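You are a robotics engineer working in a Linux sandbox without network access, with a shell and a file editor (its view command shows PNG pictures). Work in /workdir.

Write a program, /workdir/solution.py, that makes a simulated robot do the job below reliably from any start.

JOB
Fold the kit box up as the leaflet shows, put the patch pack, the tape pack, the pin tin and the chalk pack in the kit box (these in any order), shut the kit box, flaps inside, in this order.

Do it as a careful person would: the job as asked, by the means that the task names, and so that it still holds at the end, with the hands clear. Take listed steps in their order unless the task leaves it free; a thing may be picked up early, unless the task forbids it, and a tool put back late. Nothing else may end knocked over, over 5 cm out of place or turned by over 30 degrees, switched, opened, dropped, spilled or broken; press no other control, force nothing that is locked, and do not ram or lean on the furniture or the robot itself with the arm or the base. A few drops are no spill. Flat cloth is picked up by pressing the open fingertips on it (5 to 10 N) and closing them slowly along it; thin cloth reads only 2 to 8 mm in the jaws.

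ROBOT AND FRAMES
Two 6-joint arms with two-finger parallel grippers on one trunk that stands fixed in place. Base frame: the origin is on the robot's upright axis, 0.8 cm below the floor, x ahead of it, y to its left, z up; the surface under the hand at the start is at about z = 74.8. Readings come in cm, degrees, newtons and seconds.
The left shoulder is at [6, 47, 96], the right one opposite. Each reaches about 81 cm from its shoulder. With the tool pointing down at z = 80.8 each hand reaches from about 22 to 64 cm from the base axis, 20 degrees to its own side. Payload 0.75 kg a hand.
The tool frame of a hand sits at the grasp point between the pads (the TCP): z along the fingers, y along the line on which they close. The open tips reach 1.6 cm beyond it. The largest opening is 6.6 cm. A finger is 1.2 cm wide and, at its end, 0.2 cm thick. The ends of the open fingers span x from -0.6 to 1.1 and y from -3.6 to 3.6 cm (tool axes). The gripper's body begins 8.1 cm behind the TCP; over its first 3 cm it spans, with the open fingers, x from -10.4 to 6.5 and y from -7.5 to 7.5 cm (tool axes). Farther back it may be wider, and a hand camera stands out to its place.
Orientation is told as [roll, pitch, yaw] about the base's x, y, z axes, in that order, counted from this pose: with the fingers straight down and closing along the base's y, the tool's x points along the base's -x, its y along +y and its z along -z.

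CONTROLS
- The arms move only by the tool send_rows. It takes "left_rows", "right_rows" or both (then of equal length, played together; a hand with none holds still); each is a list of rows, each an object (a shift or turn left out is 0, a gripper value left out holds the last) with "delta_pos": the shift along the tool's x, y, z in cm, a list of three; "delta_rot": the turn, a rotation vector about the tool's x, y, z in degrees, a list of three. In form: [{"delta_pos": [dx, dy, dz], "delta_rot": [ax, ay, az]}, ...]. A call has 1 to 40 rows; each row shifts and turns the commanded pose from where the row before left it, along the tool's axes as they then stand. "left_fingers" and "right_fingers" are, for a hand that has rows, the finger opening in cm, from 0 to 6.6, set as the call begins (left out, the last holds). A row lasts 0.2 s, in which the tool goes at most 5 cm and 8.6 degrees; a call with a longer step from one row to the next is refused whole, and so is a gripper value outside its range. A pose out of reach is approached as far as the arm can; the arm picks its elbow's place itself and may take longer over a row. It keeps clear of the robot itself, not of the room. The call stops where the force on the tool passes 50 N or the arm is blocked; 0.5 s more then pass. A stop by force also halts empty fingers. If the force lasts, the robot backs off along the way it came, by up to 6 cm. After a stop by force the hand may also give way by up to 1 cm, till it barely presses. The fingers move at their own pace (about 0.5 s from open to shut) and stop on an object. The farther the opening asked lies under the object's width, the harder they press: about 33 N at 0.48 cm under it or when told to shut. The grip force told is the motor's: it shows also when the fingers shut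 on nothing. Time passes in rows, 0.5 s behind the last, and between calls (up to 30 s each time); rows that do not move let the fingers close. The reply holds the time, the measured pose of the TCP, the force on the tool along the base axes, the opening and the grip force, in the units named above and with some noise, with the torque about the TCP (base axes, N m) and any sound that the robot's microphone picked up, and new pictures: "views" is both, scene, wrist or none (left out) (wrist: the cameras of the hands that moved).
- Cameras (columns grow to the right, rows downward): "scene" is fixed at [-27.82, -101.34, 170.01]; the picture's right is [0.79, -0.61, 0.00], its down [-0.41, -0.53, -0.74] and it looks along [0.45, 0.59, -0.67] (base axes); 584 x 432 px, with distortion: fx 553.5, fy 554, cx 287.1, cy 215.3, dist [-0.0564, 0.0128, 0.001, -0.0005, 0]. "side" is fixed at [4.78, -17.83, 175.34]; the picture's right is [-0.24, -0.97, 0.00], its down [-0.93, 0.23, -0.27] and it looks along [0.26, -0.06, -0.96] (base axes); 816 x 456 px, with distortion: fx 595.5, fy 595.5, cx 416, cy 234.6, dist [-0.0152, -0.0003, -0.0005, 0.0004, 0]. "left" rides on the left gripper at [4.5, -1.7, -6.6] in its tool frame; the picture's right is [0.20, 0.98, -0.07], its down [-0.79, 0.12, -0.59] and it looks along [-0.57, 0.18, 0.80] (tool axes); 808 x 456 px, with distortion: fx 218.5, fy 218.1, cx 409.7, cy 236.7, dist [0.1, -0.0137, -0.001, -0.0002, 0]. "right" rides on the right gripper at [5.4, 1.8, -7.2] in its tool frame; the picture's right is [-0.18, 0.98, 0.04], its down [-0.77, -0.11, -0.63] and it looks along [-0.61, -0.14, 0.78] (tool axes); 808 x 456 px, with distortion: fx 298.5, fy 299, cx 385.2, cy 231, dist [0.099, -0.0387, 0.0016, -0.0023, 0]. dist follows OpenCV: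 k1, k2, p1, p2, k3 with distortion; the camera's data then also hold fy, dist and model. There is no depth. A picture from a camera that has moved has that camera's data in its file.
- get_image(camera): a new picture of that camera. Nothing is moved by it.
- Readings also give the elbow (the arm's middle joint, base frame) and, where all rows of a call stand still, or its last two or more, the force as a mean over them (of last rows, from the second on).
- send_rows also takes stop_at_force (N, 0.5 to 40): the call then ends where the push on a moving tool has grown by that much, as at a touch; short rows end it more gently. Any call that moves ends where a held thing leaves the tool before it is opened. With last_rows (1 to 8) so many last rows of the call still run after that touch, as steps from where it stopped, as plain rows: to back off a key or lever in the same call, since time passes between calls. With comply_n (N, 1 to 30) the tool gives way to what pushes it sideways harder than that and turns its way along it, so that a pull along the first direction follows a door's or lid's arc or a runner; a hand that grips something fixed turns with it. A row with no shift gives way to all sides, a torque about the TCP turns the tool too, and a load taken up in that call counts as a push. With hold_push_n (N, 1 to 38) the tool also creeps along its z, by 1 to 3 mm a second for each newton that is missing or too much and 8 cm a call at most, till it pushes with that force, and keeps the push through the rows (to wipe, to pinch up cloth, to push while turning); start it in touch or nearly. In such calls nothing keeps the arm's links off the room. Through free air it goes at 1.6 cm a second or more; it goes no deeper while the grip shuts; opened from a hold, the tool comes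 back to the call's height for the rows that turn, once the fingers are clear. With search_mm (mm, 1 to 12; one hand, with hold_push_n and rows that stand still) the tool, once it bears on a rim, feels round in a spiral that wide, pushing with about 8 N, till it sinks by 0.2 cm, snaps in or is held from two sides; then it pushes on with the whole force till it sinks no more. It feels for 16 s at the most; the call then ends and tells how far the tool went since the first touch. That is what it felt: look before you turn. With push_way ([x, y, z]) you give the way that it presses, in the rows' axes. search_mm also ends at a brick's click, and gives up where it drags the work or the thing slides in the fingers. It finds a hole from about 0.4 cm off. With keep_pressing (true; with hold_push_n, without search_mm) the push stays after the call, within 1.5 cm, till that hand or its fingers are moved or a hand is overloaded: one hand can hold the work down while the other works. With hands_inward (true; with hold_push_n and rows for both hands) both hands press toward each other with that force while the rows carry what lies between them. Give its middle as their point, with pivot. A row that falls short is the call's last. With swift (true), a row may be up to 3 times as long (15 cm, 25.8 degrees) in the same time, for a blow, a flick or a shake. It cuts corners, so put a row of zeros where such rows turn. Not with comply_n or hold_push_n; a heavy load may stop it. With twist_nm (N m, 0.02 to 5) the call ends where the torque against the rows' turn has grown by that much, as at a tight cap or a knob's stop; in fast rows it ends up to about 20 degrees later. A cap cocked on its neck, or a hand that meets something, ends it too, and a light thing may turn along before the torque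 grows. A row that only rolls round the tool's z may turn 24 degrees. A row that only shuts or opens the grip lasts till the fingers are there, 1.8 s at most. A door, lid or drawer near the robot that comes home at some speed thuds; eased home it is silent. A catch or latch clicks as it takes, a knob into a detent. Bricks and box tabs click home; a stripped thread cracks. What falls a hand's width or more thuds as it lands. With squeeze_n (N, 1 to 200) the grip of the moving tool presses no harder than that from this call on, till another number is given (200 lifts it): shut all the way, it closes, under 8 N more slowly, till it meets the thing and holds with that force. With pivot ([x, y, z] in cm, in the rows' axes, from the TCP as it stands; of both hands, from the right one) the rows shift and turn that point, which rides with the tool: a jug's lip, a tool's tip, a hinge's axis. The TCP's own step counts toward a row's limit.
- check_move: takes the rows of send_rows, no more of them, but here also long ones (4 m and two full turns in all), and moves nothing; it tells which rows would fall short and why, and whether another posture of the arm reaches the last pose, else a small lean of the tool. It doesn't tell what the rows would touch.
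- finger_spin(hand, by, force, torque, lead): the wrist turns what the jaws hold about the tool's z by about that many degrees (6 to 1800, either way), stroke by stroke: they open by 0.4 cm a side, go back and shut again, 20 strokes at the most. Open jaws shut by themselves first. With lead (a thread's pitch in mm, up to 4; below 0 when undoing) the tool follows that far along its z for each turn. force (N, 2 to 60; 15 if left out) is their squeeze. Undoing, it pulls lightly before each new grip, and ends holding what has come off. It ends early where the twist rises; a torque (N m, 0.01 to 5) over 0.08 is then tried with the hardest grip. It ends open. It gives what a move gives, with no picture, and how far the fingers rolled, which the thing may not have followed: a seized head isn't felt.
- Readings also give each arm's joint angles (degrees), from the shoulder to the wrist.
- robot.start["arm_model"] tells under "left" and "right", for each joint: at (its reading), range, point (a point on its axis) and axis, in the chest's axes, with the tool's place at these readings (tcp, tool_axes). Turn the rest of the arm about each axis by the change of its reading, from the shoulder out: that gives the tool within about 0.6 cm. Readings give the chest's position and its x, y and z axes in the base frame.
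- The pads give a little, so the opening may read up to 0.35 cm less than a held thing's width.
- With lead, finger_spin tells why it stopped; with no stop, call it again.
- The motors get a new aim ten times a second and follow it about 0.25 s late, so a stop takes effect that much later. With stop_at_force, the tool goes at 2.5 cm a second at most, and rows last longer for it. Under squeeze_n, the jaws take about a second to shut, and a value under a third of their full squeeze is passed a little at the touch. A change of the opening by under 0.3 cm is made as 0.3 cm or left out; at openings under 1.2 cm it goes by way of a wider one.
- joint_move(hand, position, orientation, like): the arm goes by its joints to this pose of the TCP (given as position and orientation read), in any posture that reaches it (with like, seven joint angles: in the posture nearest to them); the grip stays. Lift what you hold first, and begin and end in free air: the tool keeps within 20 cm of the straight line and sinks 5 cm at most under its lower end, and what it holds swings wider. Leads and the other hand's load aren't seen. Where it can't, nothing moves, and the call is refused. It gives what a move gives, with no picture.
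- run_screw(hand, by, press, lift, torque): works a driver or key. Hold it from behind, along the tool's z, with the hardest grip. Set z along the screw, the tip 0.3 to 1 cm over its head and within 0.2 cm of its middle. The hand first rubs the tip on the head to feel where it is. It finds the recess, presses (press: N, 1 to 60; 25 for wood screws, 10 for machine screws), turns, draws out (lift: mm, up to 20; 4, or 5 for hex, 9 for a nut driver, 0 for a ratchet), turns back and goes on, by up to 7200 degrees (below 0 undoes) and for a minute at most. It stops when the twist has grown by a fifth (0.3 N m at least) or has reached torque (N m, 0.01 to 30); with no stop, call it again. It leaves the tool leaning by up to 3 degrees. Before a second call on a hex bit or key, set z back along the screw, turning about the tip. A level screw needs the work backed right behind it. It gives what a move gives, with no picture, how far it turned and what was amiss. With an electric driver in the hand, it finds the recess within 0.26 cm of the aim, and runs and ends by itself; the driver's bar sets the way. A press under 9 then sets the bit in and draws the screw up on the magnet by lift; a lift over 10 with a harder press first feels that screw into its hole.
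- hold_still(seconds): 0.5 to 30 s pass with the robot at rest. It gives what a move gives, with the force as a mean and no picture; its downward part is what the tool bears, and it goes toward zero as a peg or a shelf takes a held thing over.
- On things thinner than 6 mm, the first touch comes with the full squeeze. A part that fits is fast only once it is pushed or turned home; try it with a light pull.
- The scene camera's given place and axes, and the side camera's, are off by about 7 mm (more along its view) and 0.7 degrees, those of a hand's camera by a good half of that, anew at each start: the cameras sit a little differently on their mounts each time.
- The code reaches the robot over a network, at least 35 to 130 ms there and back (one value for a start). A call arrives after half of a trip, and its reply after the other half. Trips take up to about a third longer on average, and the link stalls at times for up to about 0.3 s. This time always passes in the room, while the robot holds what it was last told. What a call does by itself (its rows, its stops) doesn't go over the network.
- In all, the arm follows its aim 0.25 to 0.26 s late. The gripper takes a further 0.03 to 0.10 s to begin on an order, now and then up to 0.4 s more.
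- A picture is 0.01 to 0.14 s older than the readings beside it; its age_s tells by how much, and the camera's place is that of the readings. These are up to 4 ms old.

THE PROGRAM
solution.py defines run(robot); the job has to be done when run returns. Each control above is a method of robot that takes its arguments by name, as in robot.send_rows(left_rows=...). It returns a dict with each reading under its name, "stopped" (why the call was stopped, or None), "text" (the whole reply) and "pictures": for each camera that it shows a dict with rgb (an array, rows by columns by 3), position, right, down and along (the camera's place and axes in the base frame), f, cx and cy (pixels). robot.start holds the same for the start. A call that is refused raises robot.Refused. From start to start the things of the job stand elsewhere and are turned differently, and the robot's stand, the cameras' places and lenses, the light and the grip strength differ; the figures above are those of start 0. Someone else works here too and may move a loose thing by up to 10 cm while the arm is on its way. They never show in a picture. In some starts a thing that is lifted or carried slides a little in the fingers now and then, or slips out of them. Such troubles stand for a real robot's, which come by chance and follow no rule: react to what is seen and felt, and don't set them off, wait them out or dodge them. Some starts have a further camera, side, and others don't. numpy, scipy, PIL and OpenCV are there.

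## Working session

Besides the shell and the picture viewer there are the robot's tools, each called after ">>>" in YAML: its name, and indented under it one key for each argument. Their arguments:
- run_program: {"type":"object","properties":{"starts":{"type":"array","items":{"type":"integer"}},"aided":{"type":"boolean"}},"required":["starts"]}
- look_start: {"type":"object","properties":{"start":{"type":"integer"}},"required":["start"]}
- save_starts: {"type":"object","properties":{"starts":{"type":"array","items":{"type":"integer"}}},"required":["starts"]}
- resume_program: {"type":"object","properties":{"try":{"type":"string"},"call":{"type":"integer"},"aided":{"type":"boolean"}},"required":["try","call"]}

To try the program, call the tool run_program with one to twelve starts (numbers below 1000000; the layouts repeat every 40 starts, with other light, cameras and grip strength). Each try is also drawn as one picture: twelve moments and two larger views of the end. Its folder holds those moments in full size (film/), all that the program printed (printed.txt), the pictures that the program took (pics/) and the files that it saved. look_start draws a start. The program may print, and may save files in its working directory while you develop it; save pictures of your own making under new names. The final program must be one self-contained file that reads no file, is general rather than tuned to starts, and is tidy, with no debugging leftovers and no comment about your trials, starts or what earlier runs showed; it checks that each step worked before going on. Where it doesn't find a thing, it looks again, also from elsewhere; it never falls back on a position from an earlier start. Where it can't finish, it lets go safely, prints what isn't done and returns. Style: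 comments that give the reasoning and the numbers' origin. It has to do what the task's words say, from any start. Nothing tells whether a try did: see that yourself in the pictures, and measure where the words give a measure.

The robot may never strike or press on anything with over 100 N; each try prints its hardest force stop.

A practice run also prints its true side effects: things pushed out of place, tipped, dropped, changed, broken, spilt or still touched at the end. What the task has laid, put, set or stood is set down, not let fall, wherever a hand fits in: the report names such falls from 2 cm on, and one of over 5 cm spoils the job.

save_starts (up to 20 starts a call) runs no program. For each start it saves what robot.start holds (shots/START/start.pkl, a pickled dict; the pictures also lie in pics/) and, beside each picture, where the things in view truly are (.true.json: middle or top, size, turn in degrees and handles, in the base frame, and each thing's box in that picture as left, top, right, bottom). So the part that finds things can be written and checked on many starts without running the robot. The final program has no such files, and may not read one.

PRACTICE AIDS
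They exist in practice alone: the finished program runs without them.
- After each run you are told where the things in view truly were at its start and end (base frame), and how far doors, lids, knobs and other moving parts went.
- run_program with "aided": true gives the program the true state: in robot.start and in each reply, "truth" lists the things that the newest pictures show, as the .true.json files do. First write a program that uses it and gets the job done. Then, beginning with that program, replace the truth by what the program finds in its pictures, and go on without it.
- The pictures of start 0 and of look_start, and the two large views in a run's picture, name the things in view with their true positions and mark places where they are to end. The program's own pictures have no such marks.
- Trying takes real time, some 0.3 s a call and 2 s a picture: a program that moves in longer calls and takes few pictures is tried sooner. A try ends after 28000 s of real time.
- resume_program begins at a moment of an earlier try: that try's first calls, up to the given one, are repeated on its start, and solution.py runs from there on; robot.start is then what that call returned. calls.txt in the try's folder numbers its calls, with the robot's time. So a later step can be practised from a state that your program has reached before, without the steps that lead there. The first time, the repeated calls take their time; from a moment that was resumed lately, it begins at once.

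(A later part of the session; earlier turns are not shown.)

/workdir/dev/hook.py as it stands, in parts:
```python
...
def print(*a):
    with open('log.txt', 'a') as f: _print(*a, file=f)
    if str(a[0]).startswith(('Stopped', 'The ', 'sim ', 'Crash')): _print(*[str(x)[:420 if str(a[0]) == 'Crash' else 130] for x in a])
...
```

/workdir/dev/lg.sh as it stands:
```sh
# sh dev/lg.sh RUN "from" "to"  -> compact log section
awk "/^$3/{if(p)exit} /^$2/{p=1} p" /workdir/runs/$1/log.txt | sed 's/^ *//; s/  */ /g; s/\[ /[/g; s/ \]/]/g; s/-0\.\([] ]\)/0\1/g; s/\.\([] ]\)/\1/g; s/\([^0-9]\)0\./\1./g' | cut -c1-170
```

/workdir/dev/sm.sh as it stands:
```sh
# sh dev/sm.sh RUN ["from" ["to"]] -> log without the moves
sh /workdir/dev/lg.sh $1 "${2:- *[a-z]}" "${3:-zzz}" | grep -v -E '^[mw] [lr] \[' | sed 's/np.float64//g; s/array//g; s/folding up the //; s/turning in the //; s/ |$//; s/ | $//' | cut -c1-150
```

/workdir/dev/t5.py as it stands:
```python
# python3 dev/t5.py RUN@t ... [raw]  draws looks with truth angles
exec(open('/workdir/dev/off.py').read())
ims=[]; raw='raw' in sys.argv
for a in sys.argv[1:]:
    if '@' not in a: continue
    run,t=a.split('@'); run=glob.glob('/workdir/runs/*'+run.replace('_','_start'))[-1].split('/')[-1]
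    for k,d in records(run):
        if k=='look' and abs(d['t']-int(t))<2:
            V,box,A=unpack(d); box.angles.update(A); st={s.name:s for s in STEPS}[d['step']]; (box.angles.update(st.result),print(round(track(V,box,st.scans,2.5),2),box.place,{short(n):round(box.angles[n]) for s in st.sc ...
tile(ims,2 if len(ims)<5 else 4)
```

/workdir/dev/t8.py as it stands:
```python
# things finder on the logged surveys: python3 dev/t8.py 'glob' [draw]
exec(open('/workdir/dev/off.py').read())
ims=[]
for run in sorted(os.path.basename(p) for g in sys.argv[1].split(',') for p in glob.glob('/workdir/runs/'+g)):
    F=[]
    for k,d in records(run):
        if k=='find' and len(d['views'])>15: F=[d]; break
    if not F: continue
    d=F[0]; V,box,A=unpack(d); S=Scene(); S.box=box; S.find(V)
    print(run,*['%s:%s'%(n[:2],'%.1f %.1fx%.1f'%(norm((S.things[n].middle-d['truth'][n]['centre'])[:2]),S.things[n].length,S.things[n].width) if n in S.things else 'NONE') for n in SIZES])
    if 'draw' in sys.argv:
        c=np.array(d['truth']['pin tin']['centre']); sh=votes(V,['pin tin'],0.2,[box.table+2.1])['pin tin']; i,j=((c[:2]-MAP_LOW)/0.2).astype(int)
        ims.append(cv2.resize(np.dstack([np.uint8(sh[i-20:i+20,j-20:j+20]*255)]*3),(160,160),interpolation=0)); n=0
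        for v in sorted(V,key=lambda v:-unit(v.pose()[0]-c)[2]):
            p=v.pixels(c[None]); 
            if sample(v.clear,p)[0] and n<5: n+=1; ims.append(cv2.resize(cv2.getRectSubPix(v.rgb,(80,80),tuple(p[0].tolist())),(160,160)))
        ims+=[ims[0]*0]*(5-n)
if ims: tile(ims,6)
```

```bash
cd /workdir && cat > dev/t9.py <<'EOF'
# lever statistics: per call  opening after squeeze, hand's shift outward, Fz after the shift move, final opening/angle
import re,sys,glob
for f in sorted(sum((glob.glob('/workdir/runs/'+g+'/log.txt') for g in sys.argv[1].split(',')),[])):
    rows=[];step='';out=[]
    for l in open(f):
        if l[0]!=' ': step=l.strip()
        m=re.match(r'\s+[mw] ([lr]) \[(.*?)\] e\[(.*?)\] F\[(.*?)\] w([\d.]+)/(-?\d+)(.*)',l)
        if m and step.startswith('folding'): rows.append((step,m[1],*[[float(x) for x in m[i].split()] for i in (2,3,4)],float(m[5]),int(m[6]),m[7]))
    for i in range(1,len(rows)-2):
        a,b,c=rows[i-1:i+2]
        if a[6]<2 and b[6]>=4 and a[5]>6.3 and b[2][2]<0.45 and c[2][2]<0.5 and a[4][2]>12:
            n=b[0].split()[3:]; ax,s={'far':(0,1),'near':(0,-1),'inner':(1,1),'tuck':(1,-1)}[n[0]]
            out.append('%s%s %.1f %+.1f N%d>%d'%(''.join(w[0] for w in n),b[1].upper(),b[5],s*(b[2][ax]-a[2][ax]),b[4][2],c[4][2]))
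    print(f.split('/')[-2][1:].replace('start',''),' | '.join(out[:7]))
EOF
python3 dev/t9.py '046*,050*,053*'
```

```text
46_40 fsR 6.0 +0.0 N25>10 | nsR 6.2 -0.0 N13>15 | iR 6.2 +0.1 N24>9
46_44 fsR 5.9 -0.3 N27>11 | fsR 5.9 -0.3 N28>11 | nsR 6.1 -0.0 N22>23 | iR 5.9 +0.1 N21>7
46_51 fsR 6.2 +0.1 N24>11 | nsR 6.0 -0.2 N18>22 | iR 6.2 +0.2 N21>9
46_66 fsR 5.9 +0.1 N22>10 | nsR 6.2 -0.2 N22>22 | iR 6.2 -0.2 N25>10
50_105 fsR 5.6 +0.4 N20>10 | nsR 6.1 -0.2 N21>21 | nsR 5.9 -0.1 N20>22 | iR 6.2 +0.1 N20>9
50_113 fsR 6.3 +0.0 N21>8 | nsR 5.8 +0.1 N22>25 | iR 6.3 -0.2 N24>8
50_43 fsR 6.4 +0.1 N22>8 | nsR 5.6 +0.1 N18>23 | iR 6.0 +0.2 N21>8
50_48 fsR 5.6 +0.4 N22>8 | fsR 5.5 +0.3 N22>8 | nsR 6.1 -0.2 N24>27 | iR 5.9 +0.3 N21>8
50_57 fsR 6.3 -0.1 N26>10 | fsR 6.0 -0.2 N26>5 | nsR 5.8 -0.3 N21>25 | iR 6.2 +0.0 N24>8
50_70 fsR 6.1 +0.1 N20>8 | nsR 6.0 -0.2 N20>24 | iR 5.8 +0.3 N22>7
50_80 fsR 5.8 +0.3 N21>7 | nsR 5.8 -0.2 N20>23 | iR 6.3 +0.1 N20>11 | nwR 6.2 -0.1 N22>26 | nwR 6.0 -0.3 N24>24 | fwR 6.2 +0.1 N21>10 | fwR 5.9 -0.3 N10>18
50_91 fsR 5.8 +0.3 N19>7 | nsR 5.9 -0.2 N20>20 | iR 5.6 +0.4 N22>7 | nwR 6.4 -0.0 N21>21 | fwR 6.1 +0.1 N22>10 | tR 6.2 -0.1 N21>20
53_122 
53_123 fsR 0.0 +0.9 N12>5 | fsR 6.5 +0.0 N25>7 | nsR 5.8 -0.4 N21>23 | iR 5.5 +0.5 N19>4 | nwR 6.5 -0.0 N25>25 | fwR 6.3 -0.1 N24>11 | tR 6.5 +0.1 N23>22
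53_124 fsR 6.3 +0.1 N22>11 | nsR 6.1 -0.0 N23>22 | iR 6.2 +0.1 N22>10 | nwR 6.0 -0.0 N21>22 | nwR 5.9 -0.3 N24>24 | fwR 6.3 +0.0 N25>13 | tR 5.9 -0.2 N22>26
53_125 fsR 5.3 +0.1 N20>6 | fsR 5.3 +0.3 N19>5 | fsR 5.4 +0.2 N23>8 | fsR 5.5 +0.2 N21>8 | fsR 5.7 +0.0 N22>10 | fsR 5.7 +0.1 N21>7
53_126 fsR 5.6 +0.3 N22>7 | nsR 6.2 -0.2 N24>19 | iR 6.2 +0.1 N22>6 | nwR 6.0 -0.3 N20>25 | fwR 5.9 +0.3 N22>6 | tR 5.8 -0.4 N23>25
53_127 
53_129 fsR 6.1 +0.0 N26>10 | nsR 6.2 -0.2 N21>20 | iR 6.0 +0.2 N19>6
53_130 fsR 6.2 -0.2 N25>8 | nsR 5.9 -0.0 N24>24 | iR 6.4 +0.0 N25>9 | nwR 6.3 +0.1 N24>20 | fwR 6.5 +0.0 N24>13 | tR 6.5 +0.1 N27>24
```

```bash
cd /workdir; python3 dev/t5.py 53_129@777 track; grep -B4 -h "stopped in" runs/053_start12[369]/log.txt | sed 's/^ *//; s/  */ /g' | cut -c1-130
```

```text
0.84 [37.95 -6.02  7.87] {'ns': 76, 'nbe': 3}
m r [10.3 0. 1.7] e[ 0. 0. -0.1] F[ 7 5 26] w6.11/9 fs=39
m r [10. 0. 2.1] e[ 0. 0. -0.1] F[ 8 5 23] w5.91/8 fs=51
m r [9.5 0.1 2.4] e[ 0. 0.1 -0.1] F[ 2 1 33] w5.68/7 fs=63
w r [9.5 0.1 2.4] e[-0. 0.1 -0.1] F[ 2 1 34] w5.68/10 
the move was stopped in row 2 (right hand): the force on the tool passed its limit at 50 N (the readings are from after the stop);
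--
m l [ 2. 13.4 9. ] e[ 0. 0.1 -0.1] F[-2 3 1] w6.59/0 
m l [2. 6.3 7. ] e[-0. 0.4 -0.6] F[-4 6 1] w6.59/0 fr=87
m l [2.1 6.1 7.3] e[ 0.1 0.1 -0.3] F[-3 5 0] w6.59/0 fr=90
w l [2.1 6. 7.3] e[ 0.1 0.1 -0.3] F[-2 5 1] w6.59/0 
the move was stopped in row 2 (right hand): the force on the tool passed its limit at 50 N (the readings are from after the stop);
--
m l [ 4.3 2.8 11.5] e[-0. 0.2 -0.2] F[-4 9 -1] w4.58/8 
m l [4.4 2.7 3.7] e[0.1 0.1 0.1] F[ 2 -2 2] w4.58/7 
m l [4.3 2.7 0.7] e[0. 0.1 0. ] F[-1 9 5] w4.61/8 ba=27
m l [4.2 2.7 0.6] e[-0.1 0.1 -0.1] F[-2 8 6] w5.38/0 
while letting go, the move was stopped in row 5 (left hand): the arm was blocked (hand on the other arm); the commanded pose is no
m l [4.9 6.5 4.2] e[ 0.3 1.6 -4.8] F[ 7 -12 -23] w5.38/0 
the move was stopped in row 4 (left hand): the arm was blocked; the commanded pose is now the measured one
--
m r [10.3 -0.1 1.8] e[ 0.2 -0.1 0.1] F[ 5 3 28] w5.71/8 fs=36
m r [10. -0.1 2.2] e[ 0.2 -0.1 0.1] F[ 4 2 27] w5.58/9 fs=47
m r [ 9.6 -0.1 2.5] e[ 0.2 -0.1 0.1] F[ 2 1 33] w5.44/9 fs=58
w r [ 9.6 -0.1 2.5] e[ 0.2 -0.1 0.1] F[ 3 0 34] w5.44/8 
the move was stopped in row 2 (right hand): the force on the tool passed its limit at 53 N (the readings are from after the stop);
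```

View /workdir/pics/m.png

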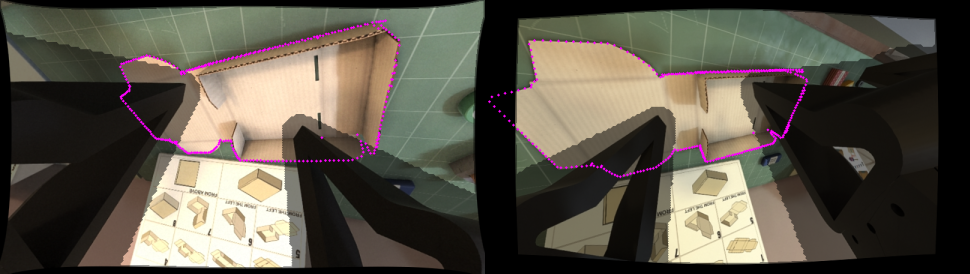

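```bash
cd /workdir && sh dev/lg.sh 053_start126 locking "folding" | head -22 | cut -c1-110; sh dev/sm.sh 053_start126 "raising" | grep -v ^find | cut -c1-120 | head -32
```

```text
locking the front wall
m r [0 -3.7 .8] e[0 -.2 -.2] F[-4 -2 2] w.00/26 
m r [.3 -3.5 .4] e[.3 0 .1] F[-2 -1 2] w.00/25 
m r [.3 -3.6 .2] e[.3 -.1 -.1] F[-2 -2 13] w.00/25 
m r [.3 -3.6 .2] e[.3 -.1 -.1] F[-8 -6 21] w.00/25 
m l [2 13.4 9] e[0 .1 -.1] F[-2 3 1] w6.59/0 
m l [2 6.3 7] e[0 .4 -.6] F[-4 6 1] w6.59/0 fr=87
m l [2.1 6.1 7.3] e[.1 .1 -.3] F[-3 5 0] w6.59/0 fr=90
w l [2.1 6 7.3] e[.1 .1 -.3] F[-2 5 1] w6.59/0 
the move was stopped in row 2 (right hand): the force on the tool passed its limit at 50 N (the readings are f
m r [.4 -3.6 8.5] e[.1 -.3 -.5] F[3 2 -3] w.13/0 fr=67 in=69
m l [2.7 6.6 8.8] e[-.2 .1 -.3] F[0 0 -2] w4.19/0 fr=51
[1592] look .62 [42.1 0 12.6] d[.1 -1.7 -2.5] fr=58(51) ri=0(0) in=69(70) fs=84(83) ns=86(84) |
m r [0 -3.6 .9] e[0 -.1 -.1] F[-5 -2 3] w.00/26 
m r [.1 -3.5 .3] e[.1 0 0] F[-5 -2 2] w.00/25 
m r [.1 -3.5 .2] e[.1 0 -.1] F[-2 -2 13] w.00/25 
m r [.1 -3.5 .2] e[.1 0 -.1] F[-2 -1 18] w.00/26 
m r [.1 -3.5 .2] e[.1 0 -.1] F[-2 -1 19] w.00/25 
m r [.1 -3.5 .2] e[.1 0 -.1] F[-5 -3 23] w.00/25 
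m l [1.9 10.2 12.2] e[-.1 .1 -.2] F[-3 4 1] w6.59/0 
m l [2.1 6.1 7.4] e[.1 .2 -.2] F[-3 3 2] w6.59/0 fr=79 in=72
m l [2.1 6.1 7.4] e[.1 .2 -.2] F[-2 5 3] w6.59/0 
raising the back wall and the lid
moving the box to [34.0, -16.0, 37.5]
[2230] look .51 [33.6 -15.6 37.5] d[-.4 .4 0]
[2316] look .55 [33.1 -14.6 37.4] d[-.5 .9 -.1] ba=30(29) li=32(31) tu=28(33)
packing the tape pack
moving the box to [32.0, -12.0, -22.5]
[2348] look .46 [31.9 -11.9 -23.1] d[-.1 .1 -.6]
[2403] look .32 [32.3 -11.9 -20.3] d[.4 0 2.8]
[2419] look .43 [31.9 -12 -22.4] d[0 -.2 .7]
[2419] look6 .43 [31.9 -12 -22.4] d[0 -.2 .7]
[2419] look13 .43 [31.9 -12 -22.4] d[0 -.2 .7]
packing the pin tin
moving the box to [40.0, 2.0, 45.0]
[2454] look .17 [40.2 -.7 29] d[.2 -2.7 -16]
[2471] look .20 [42 -.1 25.5] d[2 -2.1 -19.5]
[2471] look6 .54 [37.4 -2.3 25] d[-2.6 -4.3 -20]
[2471] look13 .54 [37.4 -2.3 25] d[-2.6 -4.3 -20]
while letting go, the move was stopped in row 5 (left hand): the arm was blocked (hand on the other arm); the commanded 
the move was stopped in row 4 (left hand): the arm was blocked; the commanded pose is now the measured one
[2530] look .49 [37.2 -.2 33.2] d[-.2 2.1 8.2]
setting the pin tin aside
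moving the box to [38.0, .0, .0]
[2595] look .51 [37.9 .5 .2] d[-.1 .5 .2]
[2640] look .39 [38.1 1.2 1.7] d[.1 .7 1.5]
[2657] look .41 [38 1.1 1.5] d[.1 .6 1.3]
[2657] look6 .41 [38 1.1 1.4] d[.1 .6 1.3]
[2657] look13 .41 [38 1.1 1.5] d[.1 .6 1.3]
packing the patch pack
[2712] look .52 [37.6 .8 3.8] d[-.4 -.3 2.4]
packing the chalk pack
moving the box to [36.0, .0, 45.0]
the box was moved
```

View /workdir/runs/053_start126/film.png

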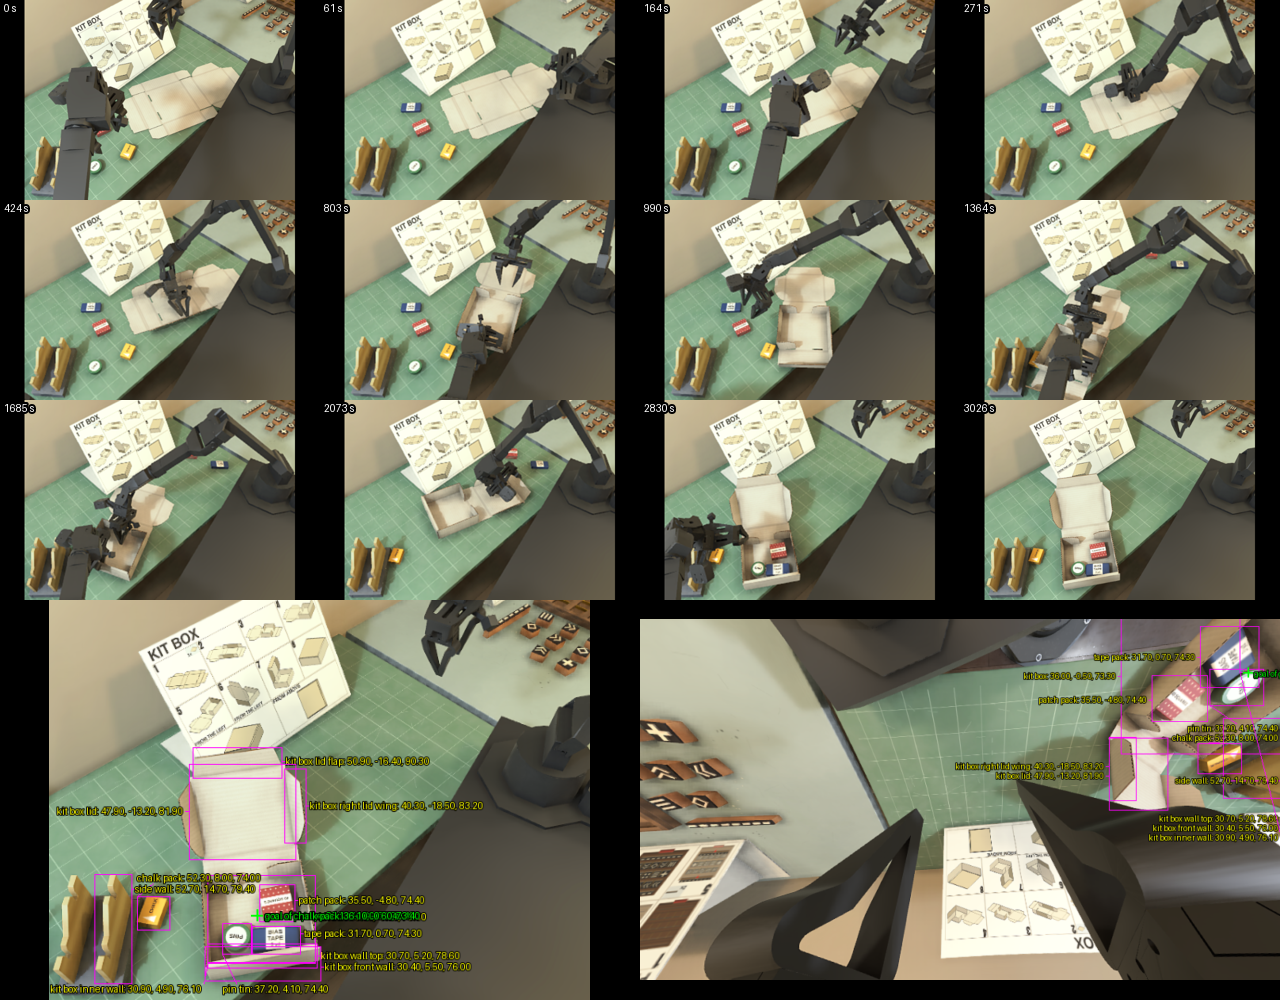

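```bash
cd /workdir && sh dev/sm.sh 053_start126 "turning" "raising" | grep -v ^find | cut -c1-140 | sed 's/moving the box to/>/; s/ d\[[^]]*\]//' | tr '\n' ';' | cut -c1-2600; echo; sh dev/lg.sh 053_start126 raising packing | tail -n 14 | cut -c1-100
```

```text
far back ear;> [34.0, -24.0, 15.0];[696] look .65 [34.1 -24 15.2];[763] look .66 [34.1 -24.1 15.4] fs=85(83) fbe=95(95);near back ear;[834] look .62 [33.9 -24 15.2] ns=85(84) nbe=92(93);far front ear;> [32.0, -16.0, 30.0];[875] look .61 [32.6 -16.7 31.8];[947] look .55 [32.8 -16.6 31.6] fs=85(83) ffe=93(91);near front ear;setting the pin tin aside;setting the patch pack aside;setting the tape pack aside;the tape pack is not properly between the fingers;[1054] look .68 [32.6 -16.7 31.4] ns=86(84) nfe=0(-1);setting the tape pack aside;> [42.0, 2.0, 15.0];[1179] look .65 [41.6 2 14.5];[1257] look .62 [41.8 1.6 14.8] ns=87(84) nfe=0(96);[1328] look .54 [41.8 1.7 14.9] ns=87(84) nfe=0(97);[1399] look .49 [41.8 1.7 14.8] ns=86(84) nfe=0(97);[1471] look .51 [41.9 1.8 15] ns=87(84) nfe=99(97);lifting the front wall;[1523] look .42 [42 1.6 15.1] fr=27(28) in=61(61);[1542] look .47 [42 1.7 15.1] fr=25(28) in=64(61);[1542] look6 .47 [42 1.7 15.1] fr=25(28) in=64(61);[1542] look13 .47 [42 1.7 15.1] fr=25(28) in=64(61);locking the front wall;the move was stopped in row 2 (right hand): the force on the tool passed its limit at 50 N (the readings are from after the stop); the comma;[1592] look .62 [42.1 0 12.6] fr=58(51) ri=0(0) in=69(70) fs=84(83) ns=86(84);[1743] heard: click, click;[1780] look .57 [42.3 .4 12.5] fr=90(89) ri=86(87) in=97(91) fs=91(90) ns=91(90);near wing;[1835] look .76 [42.4 .3 12.9] nw=37(39);> [48.0, -16.0, -30.0];[1870] look .57 [47.9 -16.1 -30];[1924] look .79 [47.9 -16.2 -30.2] nw=65(63);far wing;[1980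] look .77 [47.8 -16.3 -30.6] fw=36(37);[2039] look .82 [47.8 -16.3 -30.7] fw=63(64);tuck;[2086] look .74 [48 -16.2 -30.9] tu=38(37);[2138] look .73 [48.1 -16.3 -31.2] tu=95(93);[2193] look .77 [48 -16.3 -31.2] tu=105(103);

m r [-.1 -28.8 1.6] e[-.1 -.1 -.2] F[-2 1 1] w1.50/0 
m r [-.1 -9.4 22.1] e[-.1 -.4 -.1] F[-6 -2 -1] w.22/13 li=49 tu=16
w r [-.1 -9.4 22.1] e[-.1 -.4 -.1] F[-5 -2 -1] w.22/13 
m r [-.1 -1.2 20.7] e[-.1 -.2 -.1] F[-8 -3 1] w.22/13 li=53 tu=-2
w r [0 -1.2 20.7] e[0 -.2 -.1] F[-5 -2 -1] w.22/13 
m r [.1 -2.8 19.2] e[.1 -.1 .1] F[3 0 4] w.22/13 in=95 li=62 tu=2
w r [.1 -2.9 19.2] e[.1 -.1 0] F[0 1 2] w.22/13 
m r [.1 -14.5 20.2] e[.1 .5 -.1] F[3 1 -4] w.22/13 li=28 tu=32
w r [0 -14.6 20.2] e[0 .4 -.2] F[3 1 -3] w.22/12 
m r [0 -14.9 20.1] e[0 .1 -.2] F[6 0 -1] w6.56/0 
m r [0 -14.9 24.3] e[0 .1 0] F[2 0 -2] w6.56/0 
m r [0 -15 26.4] e[0 0 .1] F[1 0 -2] w6.56/0 
m l [.1 1.7 8.7] e[.1 .2 -.3] F[0 -1 -3] w.00/24 
[2316] look .55 [33.1 -14.6 37.4] d[-.5 .9 -.1] ba=30(29) li=32(31) tu=28(33) |
```

```bash
cd /workdir && sh dev/lg.sh 053_start130 bringing zzz | sed -n '8,24p' | cut -c1-150; echo; sh dev/sm.sh 053_start124 "raising" | grep -v ^find | cut -c1-130 | sed 's/moving the box to/>/' | head -24; echo;  sh dev/sm.sh 053_start123 "raising" | grep -v ^find | cut -c1-130 | sed 's/moving the box to/>/' | head -24
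```

```text
[1964] look .41 [35.8 -1.8 -38] d[-.2 .2 -.5] |
[1981] look .49 [35.9 -1.8 -38] d[-.1 .2 -.5] |
[1981] look6 .50 [35.9 -1.8 -38] d[-.1 .2 -.5] |
[1981] look13 .49 [35.9 -1.8 -38] d[-.1 .2 -.5] |
m l [-14.6 -16 16.1] e[-.2 -.2 -.1] F[-3 4 0] w.00/25 
m r [7.7 -12.4 15] e[.9 -.1 -.1] F[5 4 0] w.00/25 l [-7.4 -13.2 14.8] e[-.7 -.5 -.3] F[-7 4 0] w.00/25 ba=39 fw=102 nw=101
m r [7.5 5 8.4] e[.8 .7 2.1] F[1 -8 19] w.00/25 l [-6.6 4.3 6.2] e[.1 .4 0] F[1 0 2] w.00/25 li=60 tu=100 fw=63 nbe=116 nw=83
w r [7.5 5.2 8.4] e[.8 .8 2.1] F[2 -2 17] w.00/25 l [-6.7 4.4 6.1] e[.1 .5 -.1] F[1 1 2] w.00/25 nbe=122
m r [10.9 5 7.7] e[-.6 .7 1.4] F[-3 -1 10] w.00/25 l [-11.5 4 6.2] e[0 .1 0] F[3 -2 -2] w.00/26 tu=109
m l [-11.6 4 9] e[-.1 .1 0] F[0 -1 -4] w.00/25 nbe=118
m r [11.6 4.4 9.3] e[.1 .1 .3] F[2 7 -2] w.00/26 ba=44 nbe=93 nw=64
[2032] look .64 [36.9 -1.9 -41.7] d[1 0 -3.8] ba=46(44) li=32(31) tu=68(37) fw=63(63) nw=63(64) |
m l [-14.4 -14.9 16.2] e[0 .2 -.2] F[-4 4 0] w.00/20 
m r [8.3 -11.6 15.1] e[1.5 -.1 0] F[6 5 -1] w.02/0 l [-7.5 -12.5 14.7] e[-.7 -.6 -.4] F[-10 4 0] w.00/20 ba=41 fw=97 nw=104
m r [7.3 5.1 8.3] e[.6 .8 2] F[3 -2 17] w.07/0 l [-6.9 3.9 6.1] e[-.1 0 -.1] F[1 0 1] w.00/20 tu=94 fbe=108 fw=83 nbe=109 nw=90
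w r [7.3 5.2 8.3] e[.6 .9 2] F[1 -2 18] w.07/0 l [-6.9 3.9 6.1] e[-.1 0 -.1] F[1 -1 2] w.00/19 fbe=114 nbe=114 nw=85
m r [11.3 4.5 6.7] e[-.2 .2 .4] F[0 0 4] w.00/25 l [-11.5 4.1 6.2] e[-.1 .2 0] F[4 -1 -1] w.00/20 tu=105 nbe=95

raising the back wall and the lid
[1894] look .61 [40 -3.1 -15.1] d[-.1 0 -.1] ba=45(90?) li=27(27) tu=9(12)
packing the tape pack
[1934] look .61 [40 -2.9 -14.5] d[0 .2 .5]
packing the pin tin
> [38.0, 6.0, -45.0]
[1972] look .43 [37.8 6.2 -45.2] d[-.2 .2 -.2]
[1990] look .48 [37.9 6.2 -45] d[-.1 .2 0]
[1990] look6 .48 [37.9 6.2 -45] d[-.1 .2 0]
[1990] look13 .49 [37.9 6.2 -45.1] d[-.1 .2 -.1]
[2027] look .49 [38.3 6.5 -45.1] d[.4 .4 -.1]
packing the patch pack
[2065] look .46 [38.2 6.6 -45.4] d[-.1 .1 -.3]
packing the chalk pack
the left hand is held 1.7 cm off its aim
[2117] look .57 [38.2 6.7 -45.5] d[0 0 -.1]
the left hand is held 1.7 cm off its aim
[2169] look .57 [38.2 6.7 -45.4] d[0 0 .1]
the left hand is held 1.6 cm off its aim
[2221] look .58 [38.2 6.7 -45.5] d[0 0 0]
the chalk pack is not properly between the fingers
[2254] look .60 [38.2 6.7 -45.4] d[0 0 .1]
[2298] look .58 [38.2 6.7 -45.5] d[0 0 -.1]
bringing the lid's wings inside

raising the back wall and the lid
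[1899] look .61 [36.3 1.9 -8.1] d[.1 .1 -.4] ba=47(68?) li=23(25) tu=15(12)
packing the tape pack
[1976] look .47 [36.4 2.3 -7.7] d[.1 .4 .4]
packing the pin tin
[2021] look .53 [36.4 2.3 -7.4] d[0 0 .3]
[2059] look .45 [36.5 2.5 -6.5] d[.1 .3 1]
packing the patch pack
the box was moved
[2109] look .11 [35.6 -7.5 -.9] d[-2.3 .1 4.4] | ba=42 nw=58
[2137] look .09 [35.1 -8.2 -5.2] d[-2.8 -.7 .1] | ba=37 li=21 tu=9
[2137] look6 .04 [41.1 -6.7 9.3] d[3.2 .8 14.6]
[2137] look13 .28 [36.5 2.5 -7.4] d[-1.4 10 -2.1]
the box was moved
[2191] look .10 [35.6 -7.5 -1] d[-2.5 .1 3.6]
[2220] look .06 [37 -8.5 -7.1] d[-1.1 -.9 -2.5]
[2220] look6 .04 [40.8 -6.8 9.8] d[2.8 .8 14.4]
[2220] look13 .28 [36.5 2.5 -7.5] d[-1.6 10.1 -2.9]
the box was moved
[2274] look .13 [35.8 -7.2 1.2] d[-1.7 .3 8.7]
[2302] look .19 [35.5 -4.9 -6.4] d[-2 2.6 1.2]
[2302] look6 .18 [35.5 -4.9 -6.4] d[-2 2.6 1.2]
[2302] look13 .27 [36.4 2.5 -5.8] d[-1.1 10.1 1.7]
[2347] look .61 [36.4 2.5 -7.1] d[0 -.1 -1.3]
```

```bash
cd /workdir && wc -l src/*.py && ls dev
```

```text
   380 src/p1.py
   142 src/p2.py
    94 src/p3.py
   296 src/p4.py
   130 src/p5.py
   438 src/p6.py
   137 src/p7.py
   192 src/p8.py
   222 src/p9.py
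  2031 total
a3.py
a4.py
a5.py
a6.py
a7.py
a8.py
a9.py
cal.pkl
cal2.pkl
cam0.py
dry.py
dry.sh
dry2.py
e1.py
e10.py
e11.py
e12.py
e13.py
e14.py
e15.py
e16.py
e17.py
e18.py
e19.py
e2.py
e20.py
e21.py
e22.py
e23.py
e24.py
e25.py
e26.py
e27.py
e28.py
e29.py
e3.py
e30.py
e31.py
e32.py
e4.py
e5.py
e6.py
e7.py
e8.py
e9.py
hook.py
kin0.py
l0.py
lg.sh
lib0.py
mk.sh
mock.py
mont.py
mot0.py
off.py
plot.py
s1.py
sm.sh
sub.py
t1.py
t2.py
t3.py
t4.py
t5.py
t6.py
t7.py
t8.py
t9.py
top.py
vis0.py
warm.py
```

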